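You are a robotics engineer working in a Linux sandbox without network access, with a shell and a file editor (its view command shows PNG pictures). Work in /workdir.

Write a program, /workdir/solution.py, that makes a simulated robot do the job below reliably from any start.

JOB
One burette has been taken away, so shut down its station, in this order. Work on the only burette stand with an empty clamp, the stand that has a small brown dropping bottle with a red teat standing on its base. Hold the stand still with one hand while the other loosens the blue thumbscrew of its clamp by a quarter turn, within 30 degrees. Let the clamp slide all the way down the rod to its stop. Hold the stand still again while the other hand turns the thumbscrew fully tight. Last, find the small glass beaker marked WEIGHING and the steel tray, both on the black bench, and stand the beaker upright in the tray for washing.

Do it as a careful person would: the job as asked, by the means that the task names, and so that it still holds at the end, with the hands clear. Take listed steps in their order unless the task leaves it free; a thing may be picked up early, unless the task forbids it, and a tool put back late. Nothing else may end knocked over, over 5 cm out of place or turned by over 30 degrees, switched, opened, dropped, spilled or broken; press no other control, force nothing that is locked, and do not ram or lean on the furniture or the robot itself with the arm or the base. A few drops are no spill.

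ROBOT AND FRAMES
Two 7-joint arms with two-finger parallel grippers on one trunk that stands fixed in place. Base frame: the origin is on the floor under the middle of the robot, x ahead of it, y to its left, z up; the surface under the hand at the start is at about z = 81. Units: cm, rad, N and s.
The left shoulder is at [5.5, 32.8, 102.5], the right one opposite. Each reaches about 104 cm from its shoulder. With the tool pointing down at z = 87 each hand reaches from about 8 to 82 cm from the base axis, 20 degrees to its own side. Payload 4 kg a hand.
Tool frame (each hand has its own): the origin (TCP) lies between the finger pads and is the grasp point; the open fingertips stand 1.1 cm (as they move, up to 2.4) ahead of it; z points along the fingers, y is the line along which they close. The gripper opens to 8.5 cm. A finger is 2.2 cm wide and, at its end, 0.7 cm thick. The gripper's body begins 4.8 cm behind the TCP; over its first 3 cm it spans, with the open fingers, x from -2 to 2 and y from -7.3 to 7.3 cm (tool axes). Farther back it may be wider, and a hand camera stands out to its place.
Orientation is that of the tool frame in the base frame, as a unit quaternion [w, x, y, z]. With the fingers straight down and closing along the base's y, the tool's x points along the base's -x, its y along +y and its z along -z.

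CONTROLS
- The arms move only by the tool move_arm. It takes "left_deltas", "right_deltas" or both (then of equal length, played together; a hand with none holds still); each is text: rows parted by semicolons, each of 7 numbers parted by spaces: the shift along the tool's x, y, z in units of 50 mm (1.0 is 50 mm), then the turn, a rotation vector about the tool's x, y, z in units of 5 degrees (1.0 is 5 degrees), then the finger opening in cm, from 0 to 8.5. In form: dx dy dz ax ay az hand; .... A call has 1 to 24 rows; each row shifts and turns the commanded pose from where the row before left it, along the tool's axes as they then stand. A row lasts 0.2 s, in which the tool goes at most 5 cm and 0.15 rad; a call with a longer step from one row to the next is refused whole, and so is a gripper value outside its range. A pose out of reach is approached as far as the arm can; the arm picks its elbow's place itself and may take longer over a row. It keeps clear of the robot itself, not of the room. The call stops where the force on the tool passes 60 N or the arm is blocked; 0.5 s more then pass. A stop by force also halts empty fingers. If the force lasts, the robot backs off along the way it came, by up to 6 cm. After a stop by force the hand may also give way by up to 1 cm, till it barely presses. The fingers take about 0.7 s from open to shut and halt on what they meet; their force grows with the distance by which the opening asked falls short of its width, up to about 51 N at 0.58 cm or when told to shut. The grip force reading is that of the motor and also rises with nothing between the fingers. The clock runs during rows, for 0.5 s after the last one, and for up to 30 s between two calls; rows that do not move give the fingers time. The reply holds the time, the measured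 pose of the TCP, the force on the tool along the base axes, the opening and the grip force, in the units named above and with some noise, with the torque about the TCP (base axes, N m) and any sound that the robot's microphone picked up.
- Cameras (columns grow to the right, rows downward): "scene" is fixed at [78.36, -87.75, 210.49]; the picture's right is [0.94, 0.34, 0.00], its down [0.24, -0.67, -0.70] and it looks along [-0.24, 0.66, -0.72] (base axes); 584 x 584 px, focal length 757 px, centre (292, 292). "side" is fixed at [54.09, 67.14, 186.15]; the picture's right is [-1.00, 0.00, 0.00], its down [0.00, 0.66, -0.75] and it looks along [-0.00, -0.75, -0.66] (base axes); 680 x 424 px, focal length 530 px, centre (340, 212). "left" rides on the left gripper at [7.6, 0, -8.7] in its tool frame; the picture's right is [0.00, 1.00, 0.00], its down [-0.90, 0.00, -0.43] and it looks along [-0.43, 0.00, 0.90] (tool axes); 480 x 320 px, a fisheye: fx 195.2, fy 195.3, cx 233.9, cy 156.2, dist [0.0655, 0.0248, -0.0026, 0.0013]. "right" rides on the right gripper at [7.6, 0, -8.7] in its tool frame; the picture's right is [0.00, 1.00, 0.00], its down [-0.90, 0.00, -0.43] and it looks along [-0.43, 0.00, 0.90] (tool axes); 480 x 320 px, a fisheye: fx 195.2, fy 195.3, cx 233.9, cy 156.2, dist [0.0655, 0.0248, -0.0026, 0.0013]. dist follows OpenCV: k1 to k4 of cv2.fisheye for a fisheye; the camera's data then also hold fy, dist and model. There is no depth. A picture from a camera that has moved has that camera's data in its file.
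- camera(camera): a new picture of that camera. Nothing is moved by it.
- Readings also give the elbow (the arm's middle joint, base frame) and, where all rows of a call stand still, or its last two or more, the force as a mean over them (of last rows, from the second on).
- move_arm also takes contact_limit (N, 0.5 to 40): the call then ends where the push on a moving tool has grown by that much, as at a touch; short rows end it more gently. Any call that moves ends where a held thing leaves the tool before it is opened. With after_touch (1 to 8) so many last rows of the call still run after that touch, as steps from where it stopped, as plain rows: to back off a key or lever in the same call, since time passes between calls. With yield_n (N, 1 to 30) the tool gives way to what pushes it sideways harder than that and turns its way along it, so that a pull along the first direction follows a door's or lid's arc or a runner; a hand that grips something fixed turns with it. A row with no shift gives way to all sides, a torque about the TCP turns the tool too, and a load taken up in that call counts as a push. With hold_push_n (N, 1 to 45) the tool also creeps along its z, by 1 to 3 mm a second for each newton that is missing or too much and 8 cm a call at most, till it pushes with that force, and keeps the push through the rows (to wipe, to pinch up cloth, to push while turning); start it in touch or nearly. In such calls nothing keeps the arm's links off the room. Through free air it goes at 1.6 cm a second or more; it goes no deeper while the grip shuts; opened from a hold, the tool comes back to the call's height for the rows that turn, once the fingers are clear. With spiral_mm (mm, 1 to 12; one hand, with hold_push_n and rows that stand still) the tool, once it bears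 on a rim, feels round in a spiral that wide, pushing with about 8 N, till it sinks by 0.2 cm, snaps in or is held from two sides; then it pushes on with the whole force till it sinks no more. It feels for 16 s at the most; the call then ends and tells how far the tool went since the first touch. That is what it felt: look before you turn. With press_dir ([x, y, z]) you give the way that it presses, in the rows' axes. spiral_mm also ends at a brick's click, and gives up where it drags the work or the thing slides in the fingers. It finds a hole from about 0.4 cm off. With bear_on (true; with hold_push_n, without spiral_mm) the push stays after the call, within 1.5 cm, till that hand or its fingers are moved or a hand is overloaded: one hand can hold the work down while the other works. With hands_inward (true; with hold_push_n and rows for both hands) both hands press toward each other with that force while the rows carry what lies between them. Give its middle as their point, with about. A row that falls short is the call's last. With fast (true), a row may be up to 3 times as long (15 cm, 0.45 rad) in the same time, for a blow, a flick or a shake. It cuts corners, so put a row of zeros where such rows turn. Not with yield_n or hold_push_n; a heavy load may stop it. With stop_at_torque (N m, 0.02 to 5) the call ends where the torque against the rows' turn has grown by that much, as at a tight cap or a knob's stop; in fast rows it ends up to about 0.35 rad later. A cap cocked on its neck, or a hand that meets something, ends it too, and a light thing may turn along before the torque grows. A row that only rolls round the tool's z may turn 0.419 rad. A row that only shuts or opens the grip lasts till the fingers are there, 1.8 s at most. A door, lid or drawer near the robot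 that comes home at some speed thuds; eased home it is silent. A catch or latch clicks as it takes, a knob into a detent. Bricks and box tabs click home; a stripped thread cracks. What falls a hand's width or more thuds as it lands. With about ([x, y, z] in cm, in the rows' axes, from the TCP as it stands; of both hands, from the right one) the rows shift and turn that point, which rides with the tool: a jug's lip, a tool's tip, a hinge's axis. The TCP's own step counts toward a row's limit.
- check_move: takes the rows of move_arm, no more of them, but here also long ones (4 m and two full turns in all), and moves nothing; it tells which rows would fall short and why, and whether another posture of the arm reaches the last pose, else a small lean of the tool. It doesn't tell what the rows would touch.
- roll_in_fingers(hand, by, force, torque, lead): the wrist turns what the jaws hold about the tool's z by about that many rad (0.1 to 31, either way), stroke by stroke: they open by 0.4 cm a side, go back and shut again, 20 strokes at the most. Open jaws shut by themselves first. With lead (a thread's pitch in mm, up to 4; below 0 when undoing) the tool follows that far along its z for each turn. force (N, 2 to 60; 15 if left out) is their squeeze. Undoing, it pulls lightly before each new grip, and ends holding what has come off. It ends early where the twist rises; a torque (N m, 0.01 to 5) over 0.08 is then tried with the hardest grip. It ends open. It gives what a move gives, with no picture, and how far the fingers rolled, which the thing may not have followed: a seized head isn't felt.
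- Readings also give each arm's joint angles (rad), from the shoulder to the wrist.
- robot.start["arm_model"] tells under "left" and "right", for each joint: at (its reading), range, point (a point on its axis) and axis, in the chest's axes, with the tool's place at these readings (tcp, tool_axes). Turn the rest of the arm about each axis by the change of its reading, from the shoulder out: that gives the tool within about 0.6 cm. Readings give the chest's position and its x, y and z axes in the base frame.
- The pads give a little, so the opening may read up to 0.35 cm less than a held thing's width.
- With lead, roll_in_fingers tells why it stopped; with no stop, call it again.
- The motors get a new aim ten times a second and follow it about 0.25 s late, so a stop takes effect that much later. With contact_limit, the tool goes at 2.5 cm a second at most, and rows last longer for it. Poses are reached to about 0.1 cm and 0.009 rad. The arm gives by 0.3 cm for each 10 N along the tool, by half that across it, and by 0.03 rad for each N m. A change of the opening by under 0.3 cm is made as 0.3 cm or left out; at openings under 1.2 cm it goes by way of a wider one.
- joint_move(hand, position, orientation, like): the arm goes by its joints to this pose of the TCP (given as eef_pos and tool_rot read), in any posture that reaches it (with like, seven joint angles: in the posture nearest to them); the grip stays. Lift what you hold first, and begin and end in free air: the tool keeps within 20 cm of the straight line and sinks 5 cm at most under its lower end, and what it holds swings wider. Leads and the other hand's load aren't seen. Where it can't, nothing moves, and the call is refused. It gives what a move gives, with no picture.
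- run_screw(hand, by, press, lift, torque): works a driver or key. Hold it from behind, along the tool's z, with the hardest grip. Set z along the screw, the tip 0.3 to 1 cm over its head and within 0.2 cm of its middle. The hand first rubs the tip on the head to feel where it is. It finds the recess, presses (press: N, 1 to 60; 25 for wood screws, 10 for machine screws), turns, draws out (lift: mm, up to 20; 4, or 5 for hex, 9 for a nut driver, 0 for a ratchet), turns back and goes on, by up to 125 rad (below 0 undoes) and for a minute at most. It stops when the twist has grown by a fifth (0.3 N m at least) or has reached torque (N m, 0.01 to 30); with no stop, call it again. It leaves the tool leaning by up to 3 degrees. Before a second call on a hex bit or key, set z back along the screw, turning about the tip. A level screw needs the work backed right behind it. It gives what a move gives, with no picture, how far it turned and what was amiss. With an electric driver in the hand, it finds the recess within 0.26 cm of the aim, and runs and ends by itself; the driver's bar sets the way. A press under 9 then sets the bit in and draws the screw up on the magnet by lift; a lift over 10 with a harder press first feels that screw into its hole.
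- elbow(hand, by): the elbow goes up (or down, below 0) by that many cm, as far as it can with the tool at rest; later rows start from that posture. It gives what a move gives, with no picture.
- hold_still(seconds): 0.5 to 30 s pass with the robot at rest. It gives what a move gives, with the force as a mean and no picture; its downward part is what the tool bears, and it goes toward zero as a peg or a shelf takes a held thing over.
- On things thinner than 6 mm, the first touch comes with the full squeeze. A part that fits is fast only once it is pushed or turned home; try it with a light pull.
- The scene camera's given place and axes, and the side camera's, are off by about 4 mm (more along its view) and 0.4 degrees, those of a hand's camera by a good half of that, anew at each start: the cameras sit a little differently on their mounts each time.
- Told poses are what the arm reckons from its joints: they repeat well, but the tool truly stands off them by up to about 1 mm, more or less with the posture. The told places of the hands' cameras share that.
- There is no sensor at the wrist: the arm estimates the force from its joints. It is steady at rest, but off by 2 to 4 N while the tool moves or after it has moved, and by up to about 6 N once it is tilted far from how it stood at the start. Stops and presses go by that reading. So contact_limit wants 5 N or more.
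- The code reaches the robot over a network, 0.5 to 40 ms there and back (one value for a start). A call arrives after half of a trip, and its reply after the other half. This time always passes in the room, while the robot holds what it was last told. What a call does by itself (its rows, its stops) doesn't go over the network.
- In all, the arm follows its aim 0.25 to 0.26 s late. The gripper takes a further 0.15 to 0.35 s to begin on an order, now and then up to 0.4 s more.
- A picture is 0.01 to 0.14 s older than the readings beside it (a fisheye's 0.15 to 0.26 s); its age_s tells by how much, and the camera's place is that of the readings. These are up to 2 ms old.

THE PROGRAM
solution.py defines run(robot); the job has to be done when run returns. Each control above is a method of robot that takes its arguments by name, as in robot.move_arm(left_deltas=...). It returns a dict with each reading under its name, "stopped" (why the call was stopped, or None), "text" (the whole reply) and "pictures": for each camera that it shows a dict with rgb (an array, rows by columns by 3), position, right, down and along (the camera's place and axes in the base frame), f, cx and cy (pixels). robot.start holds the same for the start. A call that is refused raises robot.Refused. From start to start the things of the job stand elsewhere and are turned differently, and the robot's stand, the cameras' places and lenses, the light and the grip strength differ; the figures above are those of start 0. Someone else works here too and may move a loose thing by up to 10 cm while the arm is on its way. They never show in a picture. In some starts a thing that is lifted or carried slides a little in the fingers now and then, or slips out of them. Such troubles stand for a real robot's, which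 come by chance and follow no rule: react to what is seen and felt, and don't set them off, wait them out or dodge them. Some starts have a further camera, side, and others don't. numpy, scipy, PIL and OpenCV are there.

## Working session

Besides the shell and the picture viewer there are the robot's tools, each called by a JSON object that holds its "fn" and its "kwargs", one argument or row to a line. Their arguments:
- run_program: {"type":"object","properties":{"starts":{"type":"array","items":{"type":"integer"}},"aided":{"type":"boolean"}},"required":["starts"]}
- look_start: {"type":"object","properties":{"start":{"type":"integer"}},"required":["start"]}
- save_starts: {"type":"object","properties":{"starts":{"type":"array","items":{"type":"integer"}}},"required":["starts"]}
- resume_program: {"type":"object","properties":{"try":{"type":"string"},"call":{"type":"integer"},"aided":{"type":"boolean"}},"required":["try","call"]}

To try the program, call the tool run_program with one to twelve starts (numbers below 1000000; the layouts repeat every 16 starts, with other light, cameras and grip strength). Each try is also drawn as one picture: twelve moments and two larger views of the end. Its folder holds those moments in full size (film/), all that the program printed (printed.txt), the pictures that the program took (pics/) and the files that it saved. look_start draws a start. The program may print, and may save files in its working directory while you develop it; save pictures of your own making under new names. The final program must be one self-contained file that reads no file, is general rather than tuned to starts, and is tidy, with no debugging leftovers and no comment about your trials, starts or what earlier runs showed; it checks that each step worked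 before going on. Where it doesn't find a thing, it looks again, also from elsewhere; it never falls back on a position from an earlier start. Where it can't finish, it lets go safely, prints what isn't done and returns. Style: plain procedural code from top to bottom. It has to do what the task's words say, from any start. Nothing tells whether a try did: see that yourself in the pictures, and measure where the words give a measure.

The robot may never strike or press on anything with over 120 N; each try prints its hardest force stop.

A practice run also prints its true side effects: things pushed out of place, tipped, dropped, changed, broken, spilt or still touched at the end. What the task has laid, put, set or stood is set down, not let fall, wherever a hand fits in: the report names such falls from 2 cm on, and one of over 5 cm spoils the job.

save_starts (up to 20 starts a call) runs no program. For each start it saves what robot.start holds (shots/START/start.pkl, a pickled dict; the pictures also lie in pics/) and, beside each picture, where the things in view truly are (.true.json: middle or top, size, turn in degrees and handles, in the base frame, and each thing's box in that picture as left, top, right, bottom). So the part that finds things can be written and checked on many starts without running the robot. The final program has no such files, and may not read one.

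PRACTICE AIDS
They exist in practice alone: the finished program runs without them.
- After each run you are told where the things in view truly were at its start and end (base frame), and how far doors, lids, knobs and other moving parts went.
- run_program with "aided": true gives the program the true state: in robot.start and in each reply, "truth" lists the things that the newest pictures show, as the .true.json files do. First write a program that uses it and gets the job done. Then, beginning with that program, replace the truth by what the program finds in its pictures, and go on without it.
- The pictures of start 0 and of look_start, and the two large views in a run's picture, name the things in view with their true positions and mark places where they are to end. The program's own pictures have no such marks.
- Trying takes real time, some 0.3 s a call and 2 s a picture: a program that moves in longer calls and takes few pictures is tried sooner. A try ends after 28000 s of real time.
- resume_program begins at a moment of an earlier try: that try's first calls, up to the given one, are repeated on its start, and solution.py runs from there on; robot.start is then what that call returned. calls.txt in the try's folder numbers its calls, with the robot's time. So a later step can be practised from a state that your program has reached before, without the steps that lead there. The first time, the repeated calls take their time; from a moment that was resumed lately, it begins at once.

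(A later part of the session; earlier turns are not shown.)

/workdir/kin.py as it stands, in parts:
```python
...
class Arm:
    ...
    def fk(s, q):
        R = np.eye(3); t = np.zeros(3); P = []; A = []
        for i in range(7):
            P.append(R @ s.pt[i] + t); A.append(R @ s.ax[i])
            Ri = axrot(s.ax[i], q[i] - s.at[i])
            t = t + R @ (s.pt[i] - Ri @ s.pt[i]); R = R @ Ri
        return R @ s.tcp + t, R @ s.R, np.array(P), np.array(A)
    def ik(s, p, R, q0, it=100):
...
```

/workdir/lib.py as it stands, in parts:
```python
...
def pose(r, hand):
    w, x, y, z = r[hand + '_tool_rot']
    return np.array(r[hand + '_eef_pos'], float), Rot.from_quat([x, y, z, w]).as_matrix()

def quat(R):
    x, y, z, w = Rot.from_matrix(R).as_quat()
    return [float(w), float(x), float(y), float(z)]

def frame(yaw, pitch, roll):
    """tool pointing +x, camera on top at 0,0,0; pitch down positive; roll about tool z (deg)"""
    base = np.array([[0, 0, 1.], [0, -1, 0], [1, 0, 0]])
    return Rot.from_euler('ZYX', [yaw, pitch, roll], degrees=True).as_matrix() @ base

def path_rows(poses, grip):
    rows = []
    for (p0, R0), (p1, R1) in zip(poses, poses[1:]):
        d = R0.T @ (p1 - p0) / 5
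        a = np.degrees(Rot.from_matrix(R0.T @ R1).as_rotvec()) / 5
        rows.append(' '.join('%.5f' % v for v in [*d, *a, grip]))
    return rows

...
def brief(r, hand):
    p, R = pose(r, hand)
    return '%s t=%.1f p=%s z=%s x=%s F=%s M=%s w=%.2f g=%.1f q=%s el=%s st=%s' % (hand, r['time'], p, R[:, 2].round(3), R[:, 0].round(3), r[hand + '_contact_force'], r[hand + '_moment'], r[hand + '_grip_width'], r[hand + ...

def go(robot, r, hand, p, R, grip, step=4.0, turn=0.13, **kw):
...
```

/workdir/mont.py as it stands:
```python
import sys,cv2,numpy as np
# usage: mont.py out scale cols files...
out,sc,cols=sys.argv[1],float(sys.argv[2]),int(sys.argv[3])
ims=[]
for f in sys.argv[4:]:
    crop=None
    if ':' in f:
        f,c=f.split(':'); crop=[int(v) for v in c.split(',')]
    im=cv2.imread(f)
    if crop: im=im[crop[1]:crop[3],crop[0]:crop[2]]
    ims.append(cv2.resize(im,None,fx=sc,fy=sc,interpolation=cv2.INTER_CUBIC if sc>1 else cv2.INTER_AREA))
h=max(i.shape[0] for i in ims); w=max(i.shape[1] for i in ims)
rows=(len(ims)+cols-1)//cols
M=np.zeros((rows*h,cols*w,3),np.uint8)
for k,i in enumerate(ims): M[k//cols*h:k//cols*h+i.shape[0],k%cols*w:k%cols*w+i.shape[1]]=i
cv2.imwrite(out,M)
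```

View /workdir/v/m.png

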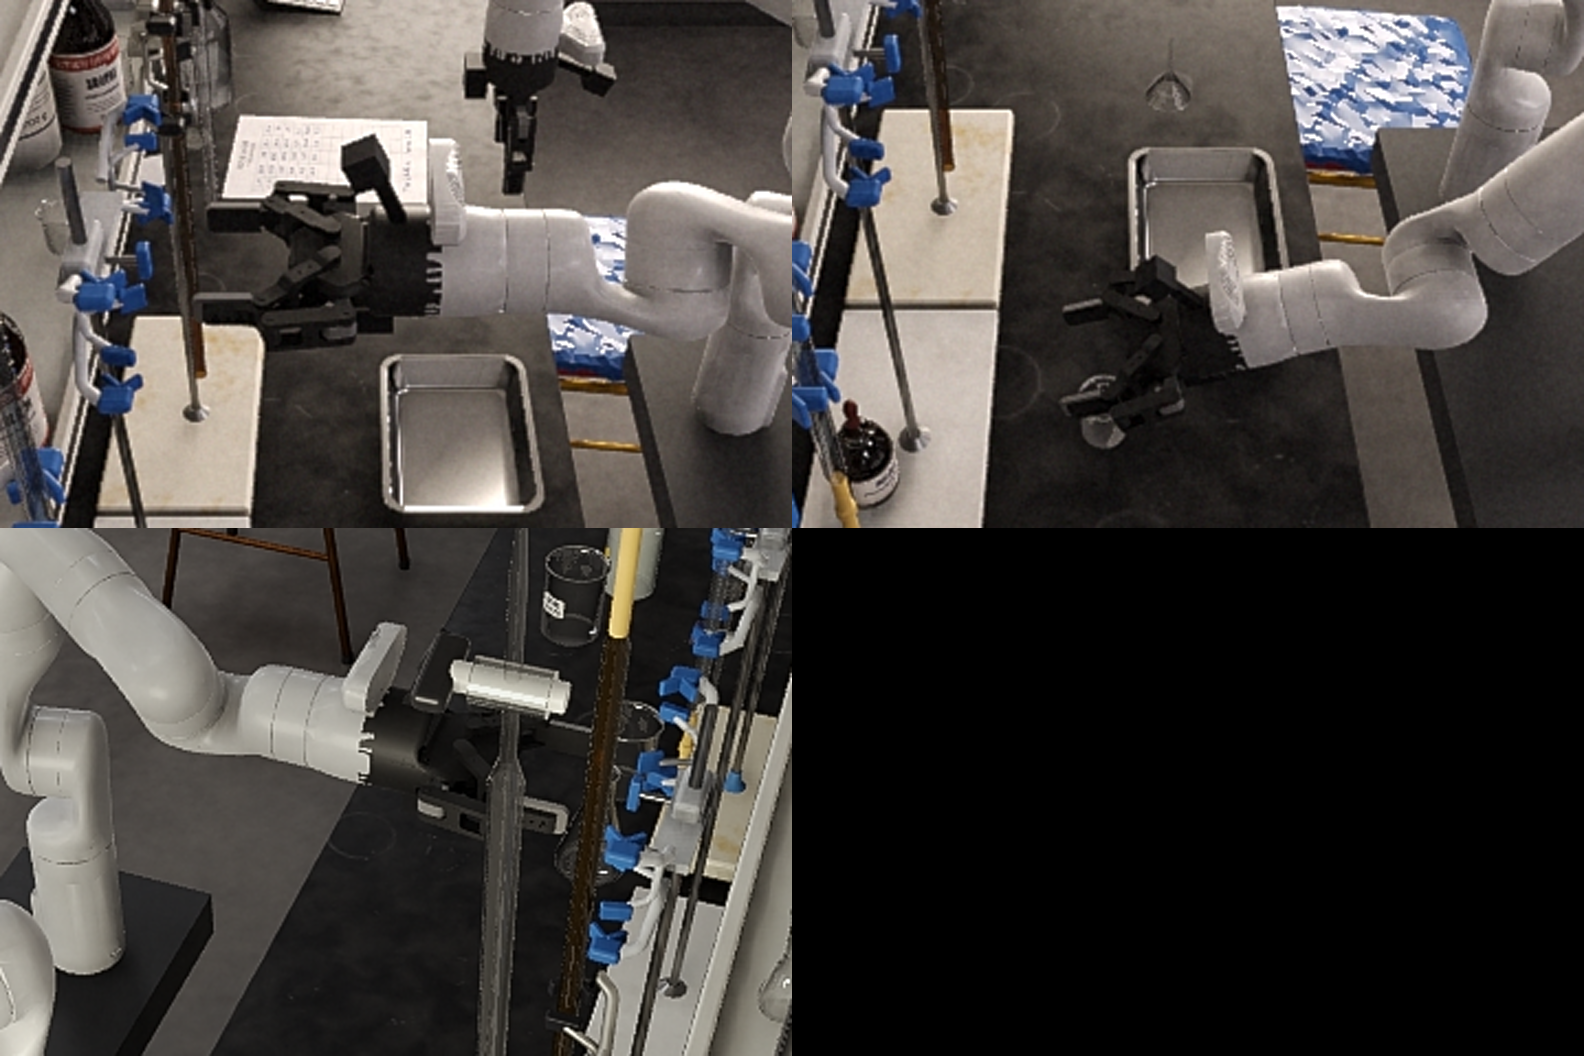

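```bash
cd /workdir; cat > k1.py <<'E'
from kin import *
from lib import *
np.set_printoptions(precision=2,suppress=True,linewidth=160)
s=pickle.load(open('shots/0/start.pkl','rb'))
L=Arm(s,'left'); Rr=Arm(s,'right')
def screwpath(ts,R0):
    P=[]
    for a in np.linspace(0,-90,10): P.append((ts,Rot.from_euler('x',a,degrees=True).as_matrix()@R0))
    for d in np.linspace(0,43,15): P.append((ts+d*np.array([0,-.03,-1]),P[9][1]))
    b=P[-1][0]
    for a in np.linspace(-90,10,10): P.append((b,Rot.from_euler('x',a,degrees=True).as_matrix()@R0))
    return P
rng=np.random.default_rng(0)
for yaw,pitch in [(0,0),(20,20),(20,0),(25,10)]:
  for ts in [(68,7.6,134.4),(73,17.6,134.4),(63,17.6,134.4)]:
    ts=np.array(ts); P=screwpath(ts,frame(yaw,pitch,0)); res=[]
    for k in range(40):
        q=L.ik(*P[0],rng.uniform(L.rng[:,0],L.rng[:,1])*.7)
        if q is None: continue
        Q=[q]
        for p,R in P[1:]:
            q=L.ik(p,R,q,30)
            if q is None: break
            Q.append(q)
        else:
            Q=np.array(Q); m=min((Q-L.rng[:,0]).min(),(L.rng[:,1]-Q).min())
            el=[L.fk(q)[2][3] for q in Q]
            if min(e[2] for e in el)>105: res.append((min(m,np.abs(Q[:,5]).min()),Q[0],Q[24],Q[-1],el[0].round(),el[-1].round()))
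    res.sort(key=lambda x:-x[0])
    print(yaw,pitch,ts)
    for x in res[:2]: print('   %.2f'%x[0],*x[1:])
E
time python3 k1.py
```

```text
0 0 [ 68.    7.6 134.4]
   0.53 [ 0.74  0.24  0.08  1.62 -1.24 -0.71  1.12] [ 0.68  1.07 -0.04  1.94 -0.7  -1.5  -1.46] [ 1.02  1.12  0.44  1.96 -0.8  -1.22 -0.02] [ 14.  27. 143.] [ 27.   1. 121.]
   0.53 [ 0.93  0.24  0.31  1.63 -1.26 -0.66  1.09] [ 0.79  1.07  0.12  1.95 -0.74 -1.41 -1.56] [ 1.12  1.17  0.59  1.96 -0.82 -1.11 -0.13] [ 13.  25. 143.] [ 23.  -2. 119.]
0 0 [ 73.   17.6 134.4]
   0.43 [ 0.66  0.22  0.33  1.66 -0.93 -0.43  0.81] [ 0.4   1.07 -0.04  1.98 -0.42 -1.5  -1.5 ] [ 0.81  1.15  0.54  2.   -0.53 -1.27 -0.22] [ 14.  28. 144.] [ 33.   5. 119.]
   0.42 [ 0.17  0.23 -0.29  1.64 -0.99 -0.55  0.98] [ 0.13  1.14 -0.42  1.97 -0.29 -1.62 -1.19] [ 0.55  1.07  0.17  1.99 -0.47 -1.43  0.08] [ 16.  32. 143.] [ 38.  14. 122.]
0 0 [ 63.   17.6 134.4]
   0.22 [-1.96 -0.04 -2.4   1.87 -0.98 -0.53  0.88] [-2.3  -1.14 -2.69  2.25 -0.58 -1.5  -2.01] [-1.94 -1.39 -2.18  2.24 -0.56 -1.15 -0.75] [  5.  31. 145.] [ 20.  -6. 109.]
   0.11 [-2.38 -0.02 -2.83  1.88 -0.98 -0.55  0.9 ] [-2.5  -1.09 -2.94  2.26 -0.54 -1.65 -1.82] [-2.1  -1.24 -2.43  2.24 -0.59 -1.33 -0.5 ] [  5.  31. 145.] [ 25.  -2. 116.]
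20 20 [ 68.    7.6 134.4]
   0.41 [ 0.38  0.59 -0.94  0.95 -1.46 -1.54  1.82] [-0.2   1.12 -0.98  2.06 -0.27 -1.15 -0.76] [ 0.6   1.02 -0.4   1.59 -1.26 -1.42  0.83] [ 28.  25. 138.] [ 36.  13. 125.]
   0.36 [ 0.3   0.69 -1.25  0.94 -1.22 -1.68  1.84] [-0.32  1.43 -1.34  2.06 -0.29 -1.28 -0.31] [ 0.4   1.15 -0.78  1.58 -1.05 -1.69  0.94] [ 31.  26. 135.] [ 41.  19. 120.]
20 20 [ 73.   17.6 134.4]
   0.49 [ 0.    0.64 -1.28  1.05 -1.33 -1.49  1.88] [-0.6   1.5  -1.41  1.99 -0.28 -1.   -0.12] [ 0.18  1.1  -0.75  1.7  -0.93 -1.55  0.92] [ 31.  34. 137.] [ 43.  27. 122.]
   0.07 [-2.05 -0.97 -1.08  1.05 -1.07  1.02 -0.09] [-2.31 -1.23 -1.94  2.   -2.72  1.31  0.28] [-1.88 -1.44 -1.77  1.69 -1.49  0.07  0.2 ] [ 21.   2. 126.] [ 17.  -7. 107.]
20 20 [ 63.   17.6 134.4]
   0.15 [-1.79 -0.98 -0.9   1.33 -1.06  1.04  0.05] [-2.21 -1.22 -1.91  2.32 -2.75  1.51  0.36] [-1.64 -1.49 -1.7   1.96 -1.91  0.15  0.55] [ 13.  -2. 125.] [  8.  -9. 105.]
   0.09 [-0.08  0.38 -1.2   1.33  1.56  1.45 -1.42] [-0.01  0.8  -0.28  2.33  0.11 -1.18 -1.49] [ 1.08  0.9   0.47  2.   -1.33 -0.85  0.36] [ 21.  35. 142.] [ 22.   4. 128.]
20 0 [ 68.    7.6 134.4]
   0.59 [ 0.8   0.44 -0.05  1.33 -1.47 -1.2   1.36] [ 0.63  0.82 -0.07  1.94 -0.82 -0.98 -1.24] [ 1.05  1.19  0.33  1.63 -1.35 -1.25  0.42] [ 19.  21. 141.] [ 26.  -1. 118.]
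   0.55 [ 0.55  0.48 -0.45  1.32 -1.32 -1.35  1.39] [ 0.37  0.89 -0.45  1.93 -0.81 -1.18 -1.03] [ 0.84  1.17  0.    1.62 -1.19 -1.5   0.49] [ 23.  23. 140.] [ 32.   4. 119.]
20 0 [ 73.   17.6 134.4]
   0.43 [ 0.42  0.39 -0.26  1.42 -1.34 -1.05  1.31] [ 0.2   0.84 -0.3   1.97 -0.55 -1.01 -1.17] [ 0.78  1.16  0.25  1.74 -1.07 -1.31  0.27] [ 21.  27. 141.] [ 34.   6. 119.]
   0.30 [ 0.64  0.37  0.06  1.43 -1.42 -0.95  1.28] [ 0.39  0.81 -0.04  1.98 -0.51 -0.92 -1.37] [ 0.97  1.22  0.54  1.75 -1.17 -1.08  0.16] [ 19.  24. 142.] [ 29.   1. 117.]
20 0 [ 63.   17.6 134.4]
   0.27 [ 0.29  0.24 -0.58  1.67 -1.33 -1.26  1.26] [ 0.17  0.84 -0.5   2.26 -0.62 -1.33 -1.19] [ 0.75  1.12 -0.02  1.99 -1.1  -1.63  0.2 ] [ 16.  31. 143.] [ 34.   7. 121.]
   0.25 [ 1.09  0.2   0.42  1.69 -1.47 -1.03  1.22] [ 0.7   0.76  0.22  2.28 -0.51 -1.04 -1.65] [ 1.27  1.27  0.71  2.01 -1.29 -0.99 -0.05] [ 10.  26. 144.] [ 18.  -5. 114.]
25 10 [ 68.    7.6 134.4]
   0.51 [ 0.55  0.55 -0.57  1.05 -1.46 -1.48  1.62] [ 0.15  0.86 -0.6   1.99 -0.6  -1.   -1.01] [ 0.81  1.1  -0.08  1.53 -1.36 -1.42  0.68] [ 25.  22. 138.] [ 32.   6. 122.]
   0.34 [ 0.39  0.66 -0.98  1.05 -1.2  -1.66  1.66] [-0.11  1.12 -1.09  1.98 -0.6  -1.27 -0.61] [ 0.58  1.18 -0.5   1.52 -1.12 -1.7   0.78] [ 30.  24. 136.] [ 39.  12. 119.]
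25 10 [ 73.   17.6 134.4]
   0.46 [ 0.11  0.59 -1.    1.17 -1.27 -1.44  1.65] [-0.39  1.14 -1.1   1.97 -0.48 -1.05 -0.51] [ 0.39  1.12 -0.43  1.65 -0.99 -1.58  0.7 ] [ 29.  31. 138.] [ 41.  19. 121.]
   0.44 [ 0.1   0.6  -1.03  1.17 -1.25 -1.46  1.65] [-0.4   1.17 -1.14  1.97 -0.48 -1.07 -0.47] [ 0.37  1.13 -0.46  1.65 -0.97 -1.61  0.72] [ 29.  32. 138.] [ 42.  20. 121.]
25 10 [ 63.   17.6 134.4]
   0.25 [ 0.01  0.43 -1.16  1.44 -1.35 -1.58  1.52] [-0.34  1.06 -1.08  2.28 -0.47 -1.3  -0.71] [ 0.47  1.09 -0.48  1.91 -1.11 -1.77  0.51] [ 23.  34. 141.] [ 39.  17. 122.]
   0.25 [ 0.04  0.41 -1.09  1.44 -1.39 -1.54  1.52] [-0.29  0.98 -0.98  2.28 -0.46 -1.25 -0.82] [ 0.53  1.06 -0.39  1.91 -1.15 -1.7   0.47] [ 22.  33. 141.] [ 38.  15. 123.]
real	0m11.988s
user	0m12.069s
sys	0m0.064s
```

```bash
cd /workdir; cat > t2.py <<'E'
def jm(robot, r, hand, p, R, seed):
    q = Arm(robot.start, hand).ik(np.array(p, float), R, seed) if 'arm_model' in robot.start else seed
    r = robot.joint_move(hand=hand, position=[float(v) for v in p], orientation=quat(R), like=[float(v) for v in q])
    print('JM', np.round(q, 2), brief(r, hand))
    return r
def tr(robot, cam='side'):
    c = robot.camera(camera=cam)
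    T = {t['name']: t for t in c['truth']}
    print('   truth', c.get('time'), [(k, T[k]['centre'], T[k].get('now', T[k].get('tilt'))) for k in ['burette stand', 'third stand thumbscrew', 'third stand burette clamp'] if k in T])
def turn(robot, r, hand, c, deg, grip, n, **kw):
    p, R = pose(r, hand)
    P = []
    for a in np.linspace(0, deg, n + 1):
        Q = Rot.from_euler('x', a, degrees=True).as_matrix()
        P.append((c + Q @ (p - c), Q @ R))
    r = robot.move_arm(**{hand + '_deltas': '; '.join(path_rows(P, grip))}, **kw)
    print('TURN', deg, brief(r, hand))
    return r
def grip(robot, r, hand, w):
    r = robot.move_arm(**{hand + '_deltas': '0 0 0 0 0 0 %.2f' % w})
    print('GRIP', brief(r, hand))
    return r
def run(robot):
    r = robot.start
    T = {t['name']: t for t in r['truth']}
    ts = np.array(T['third stand thumbscrew']['centre'])
    rod = lambda z: ts + [4, 0, 0] + (ts[2] - z) * np.array([0, -.03, -1])
    RL = frame(20, 20, 0); RR = frame(40, 0, 0)
    r = jm(robot, r, 'left', ts - 10 * RL[:, 2], RL, [0.38, 0.59, -0.94, 0.95, -1.46, -1.54, 1.82])
    r = jm(robot, r, 'right', rod(110) - 12 * RR[:, 2], RR, [0.2, 0.7, -0.5, 2.0, -0.5, -1.0, 0.5])
    r = grip(robot, r, 'right', 4.5)
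    robot.camera(camera='right')
    r = go(robot, r, 'right', rod(110), RR, 4.5)
    robot.camera(camera='right')
    r = grip(robot, r, 'right', 0)
    robot.camera(camera='right')
    tr(robot)
    r = grip(robot, r, 'left', 3.5)
    robot.camera(camera='left')
    r = go(robot, r, 'left', ts - .5 * RL[:, 2], RL, 3.5)
    robot.camera(camera='left')
    r = grip(robot, r, 'left', 0)
    robot.camera(camera='left')
    tr(robot)
    for k in range(6):
        r = turn(robot, r, 'left', ts, -15, 0, 3)
        print(brief(r, 'right'))
        tr(robot)
    r = grip(robot, r, 'right', 4.5)
    r = go(robot, r, 'right', rod(110) - 20 * RR[:, 2] + [0, -12, 0], RR, 4.5)
    tr(robot)
    r = grip(robot, r, 'left', 4)
    tr(robot)
    p, R = pose(r, 'left')
    r = go(robot, r, 'left', p - [8, 0, 0], R, 4)
    for k in range(4):
        tr(robot)
        r = robot.hold_still(seconds=0.5)
        print(r['time'], r.get('sound'), [l for l in r['text'].split('\n') if 'sound' in l])
    tr(robot, 'scene')
E
cat lib.py kin.py t2.py > solution.py
```

```text
(no output)
```

{"fn": "run_program", "kwargs": {
  "starts": [0],
  "aided": true
}}

```text
start 0: the program ran to its end; ended at 48 s after 43 calls; force stops 0; side effects: none; picture: runs/004_start0/film.png
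truly, at the start (base frame, cm): burette stand middle [73.2, 5.6, 111.9], turned -90.0 degrees; third stand thumbscrew middle [68.0, 7.6, 134.4], turned to 0.0 degrees (shut 0.0, open 180.0); third stand burette clamp middle [71.5, 6.8, 134.4], slid to -0.0 (shut 0.0, open 43.0); weighing beaker middle [53.6, 3.7, 84.0], turned -66.0 degrees; steel tray top [42.0, -20.0, 81.3], turned -90.0 degrees; alkali burette pinch bead middle [69.0, 32.6, 120.5], slid to -0.0 (shut 0.0, open 0.2); small glass funnel middle [45.0, -45.0, 86.1], turned -90.0 degrees; steel tray middle [42.0, -20.0, 83.1], turned -90.0 degrees; acid burette stopcock middle [66.6, 51.2, 119.9], turned to 0.0 degrees (shut 0.0, open 90.0); fourth stand thumbscrew middle [68.0, -26.6, 134.1], turned to -0.0 degrees (shut 0.0, open 180.0); upturned acid burette clamp lever middle [68.9, -35.0, 134.4], turned to -0.5 degrees (shut 0.0, open 35.0); alkali burette clamp lever middle [68.9, 34.2, 136.7], turned to -0.5 degrees (shut 0.0, open 35.0); second stand thumbscrew middle [68.0, 41.3, 136.7], turned to 0.0 degrees (shut 0.0, open 180.0); amber alkali burette clamp lever middle [68.9, -18.7, 133.9], turned to -0.5 degrees (shut 0.0, open 35.0); fourth stand burette clamp middle [71.5, -26.7, 134.1], slid to 0.0 (shut 0.0, open 42.0); acid burette clamp lever middle [68.9, 48.8, 136.6], turned to -0.6 degrees (shut 0.0, open 35.0)
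truly, at the end (base frame, cm): burette stand middle [73.1, 5.6, 111.9], turned -90.0 degrees; third stand thumbscrew middle [67.9, 6.2, 91.4], turned to 90.4 degrees (shut 0.0, open 180.0); third stand burette clamp middle [71.4, 5.4, 91.4], slid to 43.0 (shut 0.0, open 43.0); weighing beaker middle [53.6, 3.7, 84.0], turned -66.0 degrees; steel tray top [42.0, -20.0, 81.3], turned -90.0 degrees; bottle cap middle [82.1, 6.3, 131.3], turned -130.0 degrees; beaker middle [81.0, -18.3, 116.1], turned -142.0 degrees; reagent bottle middle [82.1, 6.3, 123.1], turned -130.0 degrees; amber alkali burette clamp lever middle [68.9, -18.7, 133.9], turned to -0.5 degrees (shut 0.0, open 35.0); upturned alkali burette clamp lever middle [68.9, -2.7, 91.4], turned to -12.0 degrees (shut 0.0, open 35.0); amber alkali burette middle [69.0, -17.9, 139.9], turned 89.0 degrees; volumetric flask middle [82.3, 0.9, 149.3], turned -112.0 degrees; fourth stand thumbscrew middle [68.0, -26.6, 134.1], turned to -0.0 degrees (shut 0.0, open 180.0); alkali burette clamp lever middle [68.9, 34.2, 136.7], turned to -0.5 degrees (shut 0.0, open 35.0); beaker middle [82.4, 18.6, 147.3], turned -129.0 degrees; bottle cap middle [87.5, 12.5, 130.8], turned -139.0 degrees
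truly, parts that move: third stand thumbscrew turns from 0 (shut) to 180 (open) degrees: 0 at the start, 0 to 90.4 on the way, 90.4 at the end; third stand burette clamp slides from 0 (shut) to 430 (open) mm: -0 at the start, -0 to 430 on the way, 430 at the end; alkali burette pinch bead slides from 0 (shut) to 2 (open) mm: -0 at the start, -0 to -0 on the way, -0 at the end; acid burette stopcock turns from 0 (shut) to 90 (open) degrees: 0 at the start, 0 to 0 on the way, 0 at the end; fourth stand thumbscrew turns from 0 (shut) to 180 (open) degrees: -0 at the start, -0 to -0 on the way, -0 at the end; upturned acid burette clamp lever turns from 0 (shut) to 35 (open) degrees: -0.5 at the start, -0.5 to -0.5 on the way, -0.5 at the end; alkali burette clamp lever turns from 0 (shut) to 35 (open) degrees: -0.5 at the start, -0.5 to -0.5 on the way, -0.5 at the end; second stand thumbscrew turns from 0 (shut) to 180 (open) degrees: 0 at the start, 0 to 0 on the way, 0 at the end

right t=38.0 p=[ 71.96   6.91 110.01] z=[0.767 0.642 0.001] x=[-0.012  0.012  1.   ] F=[-1.7, 1.7, -1.4] M=[-0.11, -0.28, 0.11] w=0.95 g=50.6 q=[ 0.08  0.8  -0.58  1.75  0.24 -0.83  0.26] el=[35.82, -31.4, 132.2] st=None
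   truth None [('burette stand', [73.1, 5.6, 111.9], 0), ('third stand thumbscrew', [67.9, 7.6, 134.4], 89.5), ('third stand burette clamp', [71.4, 6.8, 134.4], 0.01)]
GRIP right t=39.3 p=[ 72.04   6.9  110.  ] z=[0.768 0.64  0.001] x=[-0.002  0.001  1.   ] F=[-0.2, 1.4, -1.4] M=[0.23, -0.02, -0.16] w=4.48 g=0.2 q=[ 0.07  0.8  -0.58  1.75  0.24 -0.83  0.25] el=[35.79, -31.49, 132.09] st=None
right t=41.4 p=[ 56.66 -17.99 110.02] z=[ 0.767  0.642 -0.   ] x=[-0.     0.001  1.   ] F=[1.2, 2.4, -2.3] M=[0.31, 0.06, -0.16] w=4.48 g=0.0 q=[-0.64  0.55 -0.61  2.38  0.85 -1.15 -0.01] el=[22.9, -46.49, 138.61] st=None
   truth None [('burette stand', [73.1, 5.6, 111.9], 0), ('third stand thumbscrew', [67.9, 7.6, 134.2], 89.9), ('third stand burette clamp', [71.4, 6.8, 134.2], 0.14)]
GRIP left t=42.8 p=[ 67.39   7.63 134.42] z=[ 0.886 -0.333 -0.321] x=[ 0.311  0.943 -0.119] F=[-2.3, -4.7, -1.2] M=[0.3, 0.07, 0.4] w=3.99 g=2.3 q=[-0.49  0.37 -1.34  1.4  -1.96 -0.59  0.57] el=[18.5, 40.92, 141.9] st=None
   truth None [('burette stand', [73.1, 5.6, 111.9], 0), ('third stand thumbscrew', [67.9, 7.5, 132.7], 90.4), ('third stand burette clamp', [71.4, 6.7, 132.7], 1.63)]
left t=44.0 p=[ 59.5    7.82 134.58] z=[ 0.888 -0.331 -0.318] x=[ 0.31   0.944 -0.116] F=[-0.3, -3.7, 3.0] M=[0.24, 0.08, 0.47] w=3.95 g=0.0 q=[-0.95  0.2  -1.7   1.58 -2.12 -0.51  0.56] el=[9.4, 39.89, 143.89] st=None
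   truth None [('burette stand', [73.1, 5.6, 111.9], 0), ('third stand thumbscrew', [67.9, 6.3, 93.8], 90.4), ('third stand burette clamp', [71.4, 5.5, 93.8], 40.62)]
45.0 None []
   truth None [('burette stand', [73.1, 5.6, 111.9], 0), ('third stand thumbscrew', [67.9, 6.2, 91.4], 90.4), ('third stand burette clamp', [71.4, 5.4, 91.4], 43.0)]
46.0 None []
   truth None [('burette stand', [73.1, 5.6, 111.9], 0), ('third stand thumbscrew', [67.9, 6.2, 91.4], 90.4), ('third stand burette clamp', [71.4, 5.4, 91.4], 43.0)]
47.0 None []
   truth None [('burette stand', [73.1, 5.6, 111.9], 0), ('third stand thumbscrew', [67.9, 6.2, 91.4], 90.4), ('third stand burette clamp', [71.4, 5.4, 91.4], 43.0)]
48.1 None []
   truth None [('burette stand', [73.1, 5.6, 111.9], 0), ('third stand thumbscrew', [67.9, 6.2, 91.4], 90.4), ('third stand burette clamp', [71.4, 5.4, 91.4], 43.0)]
```

```bash
cd /workdir; grep -v "^right t" runs/004_start0/printed.txt | sed -e "s/z=\[.*\] F=/F=/; s/('burette stand', //; s/('third stand thumbscrew', //; s/('third stand burette clamp', //" | head -24 | cut -c1-220; ls runs/004_start0/pics | grep png | tr '\n' ' '
```

```text
JM [ 0.53  0.51 -0.94  0.95 -1.47 -1.72  1.82] left t=13.8 p=[ 59.18   4.42 137.78] F=[-0.3, -1.4, 1.7] M=[0.16, 0.18, 0.41] w=8.51 g=0.0 q=[ 0.55  0.49 -0.89  0.96 -1.5  -1.69  1.81] el=[23.1, 23.6, 139.79] st=None
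JM [-0.1   0.65 -0.63  2.14  0.3  -1.04  0.23] right t=22.9 p=[ 62.8   -0.85 110.03] F=[0.8, -1.4, -0.3] M=[0.22, -0.04, 0.27] w=8.51 g=0.0 q=[-0.09  0.65 -0.62  2.14  0.29 -1.04  0.22] el=[30.8, -35.91, 136.29] st=None
GRIP right t=24.4 p=[ 62.8   -0.87 110.02] F=[1.5, -0.8, -0.5] M=[0.11, 0.13, 0.28] w=4.52 g=0.0 q=[-0.1   0.65 -0.62  2.14  0.3  -1.03  0.21] el=[30.9, -36.09, 136.3] st=None
GRIP right t=27.2 p=[ 72.04   6.89 110.01] F=[0.4, -0.3, -0.8] M=[-0.37, 0.12, 0.22] w=0.95 g=51.0 q=[ 0.08  0.8  -0.58  1.75  0.24 -0.83  0.26] el=[35.79, -31.42, 132.2] st=None
   truth None [[73.2, 5.6, 111.9], 0), [68.0, 7.6, 134.4], 0.0), [71.5, 6.8, 134.4], 0.0)]
GRIP left t=28.8 p=[ 59.17   4.4  137.81] F=[-1.1, -1.8, -0.3] M=[0.24, -0.12, 0.39] w=3.50 g=0.0 q=[ 0.55  0.5  -0.89  0.95 -1.51 -1.7   1.82] el=[23.09, 23.5, 139.71] st=None
left t=29.9 p=[ 67.47   7.43 134.63] F=[-2.5, -2.2, 1.3] M=[0.12, 0.03, 0.34] w=3.50 g=0.0 q=[ 0.39  0.57 -0.9   0.95 -1.49 -1.54  1.82] el=[26.91, 25.18, 138.2] st=None
GRIP left t=31.2 p=[ 67.64   7.43 134.62] F=[0.2, -2.0, 0.9] M=[0.07, -0.32, 0.26] w=1.29 g=50.7 q=[ 0.4   0.58 -0.9   0.94 -1.48 -1.54  1.82] el=[27.09, 25.0, 138.0] st=None
   truth None [[73.2, 5.6, 111.9], 0), [68.0, 7.6, 134.4], 0.0), [71.5, 6.8, 134.4], 0.0)]
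TURN -15 left t=32.4 p=[ 67.62   7.5  134.63] F=[2.1, -2.6, 1.1] M=[0.24, -0.28, 0.45] w=1.29 g=50.6 q=[ 0.3   0.54 -0.98  0.96 -1.59 -1.46  1.65] el=[26.4, 27.51, 138.93] st=None
   truth None [[73.2, 5.6, 111.9], 0), [68.0, 7.6, 134.4], 14.1), [71.5, 6.8, 134.4], 0.0)]
TURN -15 left t=33.5 p=[ 67.62   7.57 134.66] F=[2.7, -3.2, 3.5] M=[0.47, 0.4, 0.43] w=1.29 g=50.2 q=[ 0.17  0.5  -1.06  1.   -1.7  -1.35  1.46] el=[25.41, 30.47, 139.71] st=None
   truth None [[73.2, 5.6, 111.9], 0), [68.0, 7.6, 134.4], 29.5), [71.5, 6.8, 134.4], 0.0)]
TURN -15 left t=34.6 p=[ 67.61   7.64 134.64] F=[0.8, -1.5, 2.0] M=[0.3, -0.38, -0.03] w=1.29 g=50.7 q=[ 0.02  0.46 -1.13  1.08 -1.81 -1.21  1.27] el=[24.1, 33.61, 140.49] st=None
   truth None [[73.2, 5.6, 111.9], 0), [68.0, 7.6, 134.4], 44.3), [71.5, 6.8, 134.4], 0.0)]
TURN -15 left t=35.7 p=[ 67.61   7.7  134.63] F=[1.8, -3.6, 2.3] M=[0.33, -0.56, 0.39] w=1.29 g=51.0 q=[-0.17  0.43 -1.24  1.17 -1.88 -1.04  1.06] el=[22.69, 36.81, 140.88] st=None
   truth None [[73.2, 5.6, 111.9], 0), [68.0, 7.6, 134.4], 59.6), [71.5, 6.8, 134.4], 0.0)]
TURN -15 left t=36.9 p=[ 67.58   7.75 134.59] F=[3.2, -3.2, 3.0] M=[0.34, -0.28, 0.24] w=1.29 g=51.2 q=[-0.35  0.4  -1.31  1.28 -1.94 -0.82  0.84] el=[20.69, 39.41, 141.43] st=None
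   truth None [[73.2, 5.6, 111.9], 0), [67.9, 7.6, 134.4], 74.6), [71.5, 6.8, 134.4], 0.0)]
TURN -15 left t=38.0 p=[ 67.55   7.78 134.53] F=[1.7, -1.4, 3.0] M=[0.52, -0.22, 0.38] w=1.29 g=50.7 q=[-0.5   0.38 -1.34  1.4  -1.96 -0.58  0.58] el=[18.6, 41.0, 141.79] st=None
   truth None [[73.1, 5.6, 111.9], 0), [67.9, 7.6, 134.4], 89.5), [71.4, 6.8, 134.4], 0.01)]
GRIP right t=39.3 p=[ 72.04   6.9  110.  ] F=[-0.2, 1.4, -1.4] M=[0.23, -0.02, -0.16] w=4.48 g=0.2 q=[ 0.07  0.8  -0.58  1.75  0.24 -0.83  0.25] el=[35.79, -31.49, 132.09] st=None
   truth None [[73.1, 5.6, 111.9], 0), [67.9, 7.6, 134.2], 89.9), [71.4, 6.8, 134.2], 0.14)]
GRIP left t=42.8 p=[ 67.39   7.63 134.42] F=[-2.3, -4.7, -1.2] M=[0.3, 0.07, 0.4] w=3.99 g=2.3 q=[-0.49  0.37 -1.34  1.4  -1.96 -0.59  0.57] el=[18.5, 40.92, 141.9] st=None
000_left.png 000_right.png 000_scene.png 000_side.png 006_right.png 008_right.png 010_right.png 011_side.png 014_left.png 016_left.png 018_left.png 019_side.png 021_side.png 023_side.png 026_side.png 028_side.png 030_side.png 032_side.png 036_side.png 038_side.png 040_side.png 042_side.png 044_side.png 047_side.png 049_scene.png 
```

View /workdir/runs/004_start0/film.png

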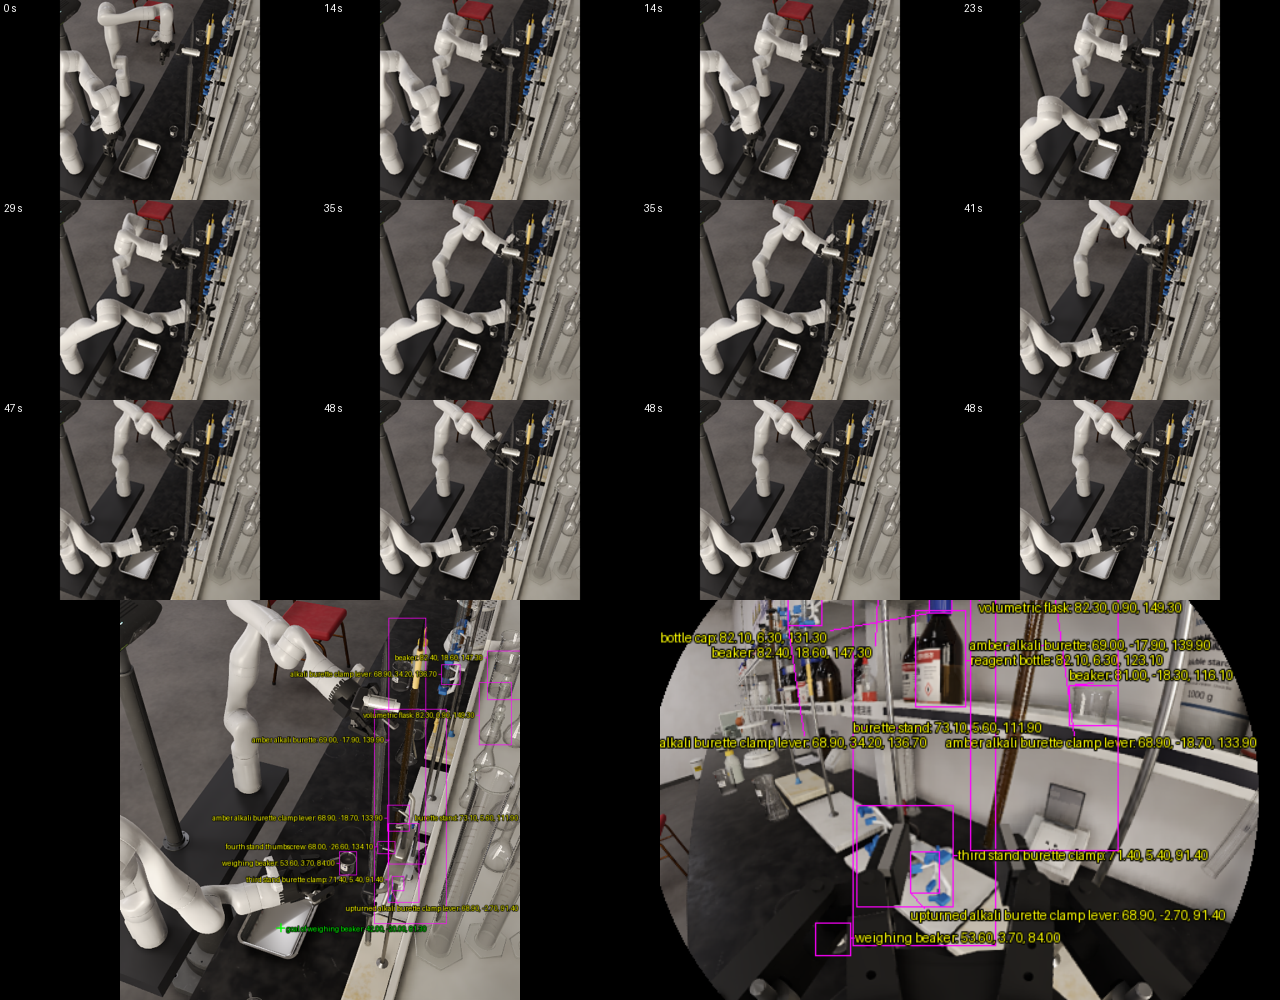

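```bash
cd /workdir
cat > k2.py <<'E'
from kin import *
from lib import *
np.set_printoptions(precision=2,suppress=True,linewidth=170)
J=np.array([[pickle.load(open(f'shots/{i}/start.pkl','rb'))[h+'_joint angles'] for h in('left','right')] for i in range(16)])
print(J.mean(0),J.std(0).max())
s=pickle.load(open('shots/0/start.pkl','rb'))
def sweep(a,q0,q1):
    o=[]
    for t in np.linspace(0,1,40):
        p,R,P,A=a.fk(q0+(q1-q0)*t); o.append([p+2*R[:,2],P[3],P[5]])
    o=np.array(o); return o[:,0].min(0).round(),o[:,0].max(0).round(),'wrist',o[:,2].min(0).round(),o[:,2].max(0).round()
for h,p,R,seeds in [('left',[44,24,114],frame(0,0,0),[[0,.4,-.5,2,-.7,-1,.8],[0,.2,0,2,-.7,-1,.8],[-.5,.4,-.8,2,-.7,-1,.8]]),('right',[48,-12,110],frame(30,0,0),[[-.1,.65,-.63,2.14,.3,-1.04,.23],[-.6,.5,-.6,2.3,.6,-1.1,0]])]:
    a=Arm(s,h)
    for sd in seeds:
        q=a.ik(np.array(p,float),R,sd)
        if q is not None: print(h,q,a.fk(q)[2][3],sweep(a,a.at,q))
        else: print(h,None)
E
python3 k2.py; ls runs/004_start0/film; head -3 runs/004_start0/calls.txt
```

```text
[[-1.86 -0.26 -1.46  1.57 -0.25  1.6  -2.74]
 [-1.92 -0.38 -1.33  1.57 -0.37  1.66 -2.58]] 0.0013462912017836452
left None
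left None
left None
right None
right None
00_0s.png
01_14s.png
02_14s.png
03_23s.png
04_29s.png
05_35s.png
06_35s.png
07_41s.png
08_47s.png
09_48s.png
10_48s.png
11_48s.png
1 13.8 s joint_move
2 22.9 s joint_move
3 24.4 s move_arm
```

```bash
cd /workdir; cat > k3.py <<'E'
from kin import *
from lib import *
np.set_printoptions(precision=2,suppress=True,linewidth=190)
s=pickle.load(open('shots/0/start.pkl','rb'))
def sweep(a,q0,q1):
    o=[]
    for t in np.linspace(0,1,40):
        p,R,P,A=a.fk(q0+(q1-q0)*t); o.append([p+2*R[:,2],P[3],P[5]])
    o=np.array(o); return o[:,0].min(0).round(),o[:,0].max(0).round(),'wrist',o[:,2].min(0).round(),o[:,2].max(0).round()
rng=np.random.default_rng(1)
for h,p,R in [('left',[46,18,116],frame(0,35,0)),('right',[46,-12,116],frame(20,35,0))]:
    a=Arm(s,h); res=[]
    for k in range(150):
        q=a.ik(np.array(p,float),R,rng.uniform(a.rng[:,0],a.rng[:,1])*.6)
        if q is None: continue
        el=a.fk(q)[2][3]
        if el[2]>115 and q[1]>0 and abs(q[2])<2: res.append((el[1],q,el))
    res.sort(key=lambda x:x[0]); last={}
    for y,q,el in res:
        k=q[5]>0
        if abs(y-last.get(k,-999))>5:
            last[k]=y; print(h,q,el.round(),*sweep(a,a.at,q))
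E
python3 k3.py
```

```text
(no output)
```

```bash
cd /workdir; sed -i 's/if el\[2\]>115 and q\[1\]>0 and abs(q\[2\])<2/if el[2]>115 and abs(q[2])<2.6/' k3.py; python3 k3.py; python3 -c "
from kin import *
from lib import *
s=pickle.load(open('shots/0/start.pkl','rb'));a=Arm(s,'left')
print(a.ik(np.array([46,18,116.]),frame(0,35,0),[0,.2,0,2,0,-.3,0]))
print(a.ik(np.array([46,18,116.]),frame(0,35,0),[-.5,.3,-.9,2,-1,-.3,0]))
"
```

```text
left [-1.66 -1.2  -0.51  2.09 -1.4   1.58  0.88] [  9.  -6. 118.] [ 37.  18. 107.] [ 48.  34. 115.] wrist [ 21.  18. 134.] [ 37.  34. 144.]
left [-1.56 -1.14 -0.58  2.09  1.78 -1.43 -2.29] [  5.  -5. 120.] [ 37.  18. 111.] [ 59.  57. 143.] wrist [ 21.  18. 134.] [ 37.  34. 144.]
left [-1.32 -0.98 -0.72  2.09 -1.23  1.09  0.76] [ -3.  -1. 126.] [ 37.  18. 107.] [ 48.  34. 115.] wrist [ 21.  18. 134.] [ 37.  34. 144.]
left [-1.29 -0.95 -0.74  2.08  1.94 -1.05 -2.4 ] [ -4.   0. 127.] [ 37.  18. 111.] [ 59.  54. 139.] wrist [ 21.  18. 134.] [ 37.  34. 144.]
left [-1.13 -0.82 -0.81  2.08 -1.06  0.83  0.62] [ -8.   5. 131.] [ 37.  18. 107.] [ 48.  34. 115.] wrist [ 21.  18. 134.] [ 37.  34. 144.]
left [ 2.24  0.71  2.37  2.13 -0.83  0.65  0.45] [-10.  10. 134.] [37. 18. 93.] [ 50.  34. 115.] wrist [ 21.  18. 125.] [ 43.  43. 145.]
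left [-0.85 -0.6  -0.89  2.08 -0.63  0.53  0.21] [-11.  15. 137.] [ 37.  18. 108.] [ 48.  34. 115.] wrist [ 21.  18. 134.] [ 37.  34. 144.]
left [-0.72 -0.51 -0.89  2.08  2.82 -0.45  3.05] [-10.  20. 139.] [ 37.  17. 111.] [ 60.  53. 138.] wrist [ 21.  18. 134.] [ 37.  34. 144.]
left [ 2.57  0.5   2.38  2.12 -0.22  0.44 -0.14] [-10.  21. 139.] [37. 18. 97.] [ 50.  34. 115.] wrist [ 21.  17. 129.] [ 41.  39. 145.]
left [ 2.78  0.4   2.45  2.12  0.2   0.43 -0.55] [ -9.  26. 141.] [ 37.  18. 100.] [ 50.  36. 115.] wrist [ 21.  17. 130.] [ 39.  37. 145.]
left [-0.44 -0.37 -0.83  2.08 -2.87 -0.44  2.47] [ -8.  27. 142.] [ 37.   7. 111.] [ 59.  34. 133.] wrist [ 21.  18. 134.] [ 37.  34. 144.]
left [-0.2  -0.29 -0.7   2.08  0.59  0.51 -0.97] [ -6.  31. 143.] [ 37.  18. 110.] [ 48.  35. 115.] wrist [ 21.  18. 134.] [ 37.  34. 144.]
left [-0.12 -0.28 -0.66  2.09 -2.49 -0.53  2.1 ] [ -6.  32. 143.] [ 37.   6. 111.] [ 57.  34. 132.] wrist [ 21.  18. 134.] [ 37.  34. 144.]
left [ 0.37 -0.22 -0.32  2.09  0.9   0.66 -1.28] [ -2.  37. 144.] [ 37.  18. 110.] [ 48.  36. 115.] wrist [ 21.  18. 134.] [ 37.  34. 144.]
left [ 0.57 -0.21 -0.17  2.1  -2.18 -0.71  1.81] [ -1.  38. 144.] [ 37.   6. 111.] [ 56.  34. 133.] wrist [ 21.  18. 134.] [ 37.  34. 144.]
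left [ 1.17 -0.23  0.29  2.11  1.1   0.86 -1.46] [  3.  42. 143.] [ 36.  18. 111.] [ 48.  37. 116.] wrist [ 21.  18. 134.] [ 37.  34. 144.]
left [-1.54  0.26 -2.46  2.09 -1.94 -0.92  1.63] [  5.  43. 143.] [ 37.   7. 110.] [ 60.  34. 126.] wrist [ 21.  18. 134.] [ 38.  34. 144.]
left [-1.04  0.4  -2.2   2.08  1.34  1.2  -1.62] [ 13.  47. 141.] [ 34.  18. 108.] [ 48.  37. 115.] wrist [ 21.  18. 134.] [ 37.  34. 144.]
left [-0.87  0.49 -2.16  2.08 -1.75 -1.35  1.47] [ 17.  49. 140.] [ 37.   5. 111.] [ 59.  34. 130.] wrist [ 21.  18. 134.] [ 37.  34. 144.]
right [-0.83  0.63 -2.19  2.09 -1.69 -1.18  1.71] [ 21. -52. 137.] [ 37. -34. 111.] [ 58.  -5. 129.] wrist [ 22. -34. 134.] [ 37. -20. 144.]
right [ 2.19 -0.61  0.85  2.13  1.4   1.16 -1.42] [ 20. -52. 137.] [ 29. -39. 111.] [ 48. -11. 122.] wrist [ 14. -34. 134.] [ 37. -21. 146.]
right [ 2.72 -0.99  0.73  2.13  1.6   1.85 -1.48] [ 38. -47. 126.] [ 19. -44. 111.] [ 48. -11. 124.] wrist [  3. -36. 134.] [ 37. -15. 146.]
right [ 1.55 -0.34  0.64  2.13 -2.   -0.67  1.91] [  6. -47. 142.] [ 37. -34. 111.] [ 51.  -7. 141.] wrist [ 21. -34. 134.] [ 37. -21. 145.]
right [ 0.9  -0.24  0.19  2.12  0.82  0.45 -0.94] [  0. -41. 143.] [ 37. -36. 111.] [ 49. -11. 116.] wrist [ 22. -34. 134.] [ 37. -21. 144.]
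right [ 0.77 -0.23  0.09  2.12 -2.4  -0.42  2.26] [ -1. -40. 143.] [ 37. -34. 111.] [ 53.  -7. 137.] wrist [ 22. -34. 134.] [ 37. -21. 144.]
right [ 0.25 -0.24 -0.29  2.11  0.36  0.34 -0.5 ] [ -4. -36. 143.] [ 37. -34. 111.] [ 49. -11. 115.] wrist [ 22. -34. 134.] [ 37. -21. 144.]
right [-0.27 -0.3  -0.64  2.1  -0.31  0.33  0.14] [ -6. -30. 143.] [ 37. -34. 110.] [ 48. -11. 115.] wrist [ 22. -34. 134.] [ 37. -21. 144.]
right [ 2.73  0.38  2.52  2.13 -0.69  0.42  0.56] [ -8. -25. 141.] [ 37. -34. 102.] [ 51. -11. 116.] wrist [ 22. -41. 131.] [ 38. -20. 146.]
right [-0.62 -0.41 -0.81  2.09  2.33 -0.46 -2.52] [ -8. -24. 141.] [ 37. -53. 111.] [ 59. -11. 136.] wrist [ 22. -34. 134.] [ 37. -21. 144.]
right [-0.78 -0.48 -0.85  2.09 -1.    0.57  0.8 ] [ -9. -20. 140.] [ 37. -34. 109.] [ 48. -11. 115.] wrist [ 22. -34. 134.] [ 37. -21. 144.]
right [-0.94 -0.58 -0.86  2.09 -1.16  0.72  0.94] [ -8. -14. 137.] [ 37. -34. 109.] [ 48. -11. 115.] wrist [ 22. -34. 134.] [ 37. -21. 144.]
right [-0.96 -0.59 -0.86  2.09  1.97 -0.75 -2.19] [ -8. -14. 137.] [ 37. -53. 111.] [ 59. -11. 136.] wrist [ 22. -34. 134.] [ 37. -21. 144.]
right [-1.1  -0.69 -0.84  2.09 -1.27  0.91  1.03] [ -7.  -9. 135.] [ 37. -34. 108.] [ 48. -11. 115.] wrist [ 22. -34. 134.] [ 37. -21. 144.]
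right [-1.23 -0.79 -0.81  2.09  1.79 -1.09 -2.06] [ -5.  -5. 132.] [ 37. -55. 111.] [ 60. -11. 139.] wrist [ 22. -34. 134.] [ 37. -21. 144.]
right [-1.34 -0.88 -0.76  2.1  -1.41  1.25  1.11] [ -2.  -1. 129.] [ 37. -34. 108.] [ 48. -11. 115.] wrist [ 22. -34. 134.] [ 37. -21. 144.]
right [ 1.79  0.94  2.48  2.13  1.75 -1.37 -2.01] [  0.   1. 127.] [ 37. -73. 109.] [ 69. -11. 115.] wrist [ 22. -53. 124.] [ 42. -21. 146.]
right [-1.88 -1.23 -0.44  2.1  -1.64  2.04  1.14] [ 18.   5. 116.] [ 37. -34. 108.] [ 48. -11. 115.] wrist [ 22. -34. 134.] [ 37. -21. 144.]
[ 0.15283317 -0.23616021 -0.4825294   2.0908043  -2.32641166 -0.6041124
  1.94171679]
[ 0.11750171 -0.24010155 -0.50724649  2.09011588 -2.34283091 -0.59494356
  1.95769308]
```

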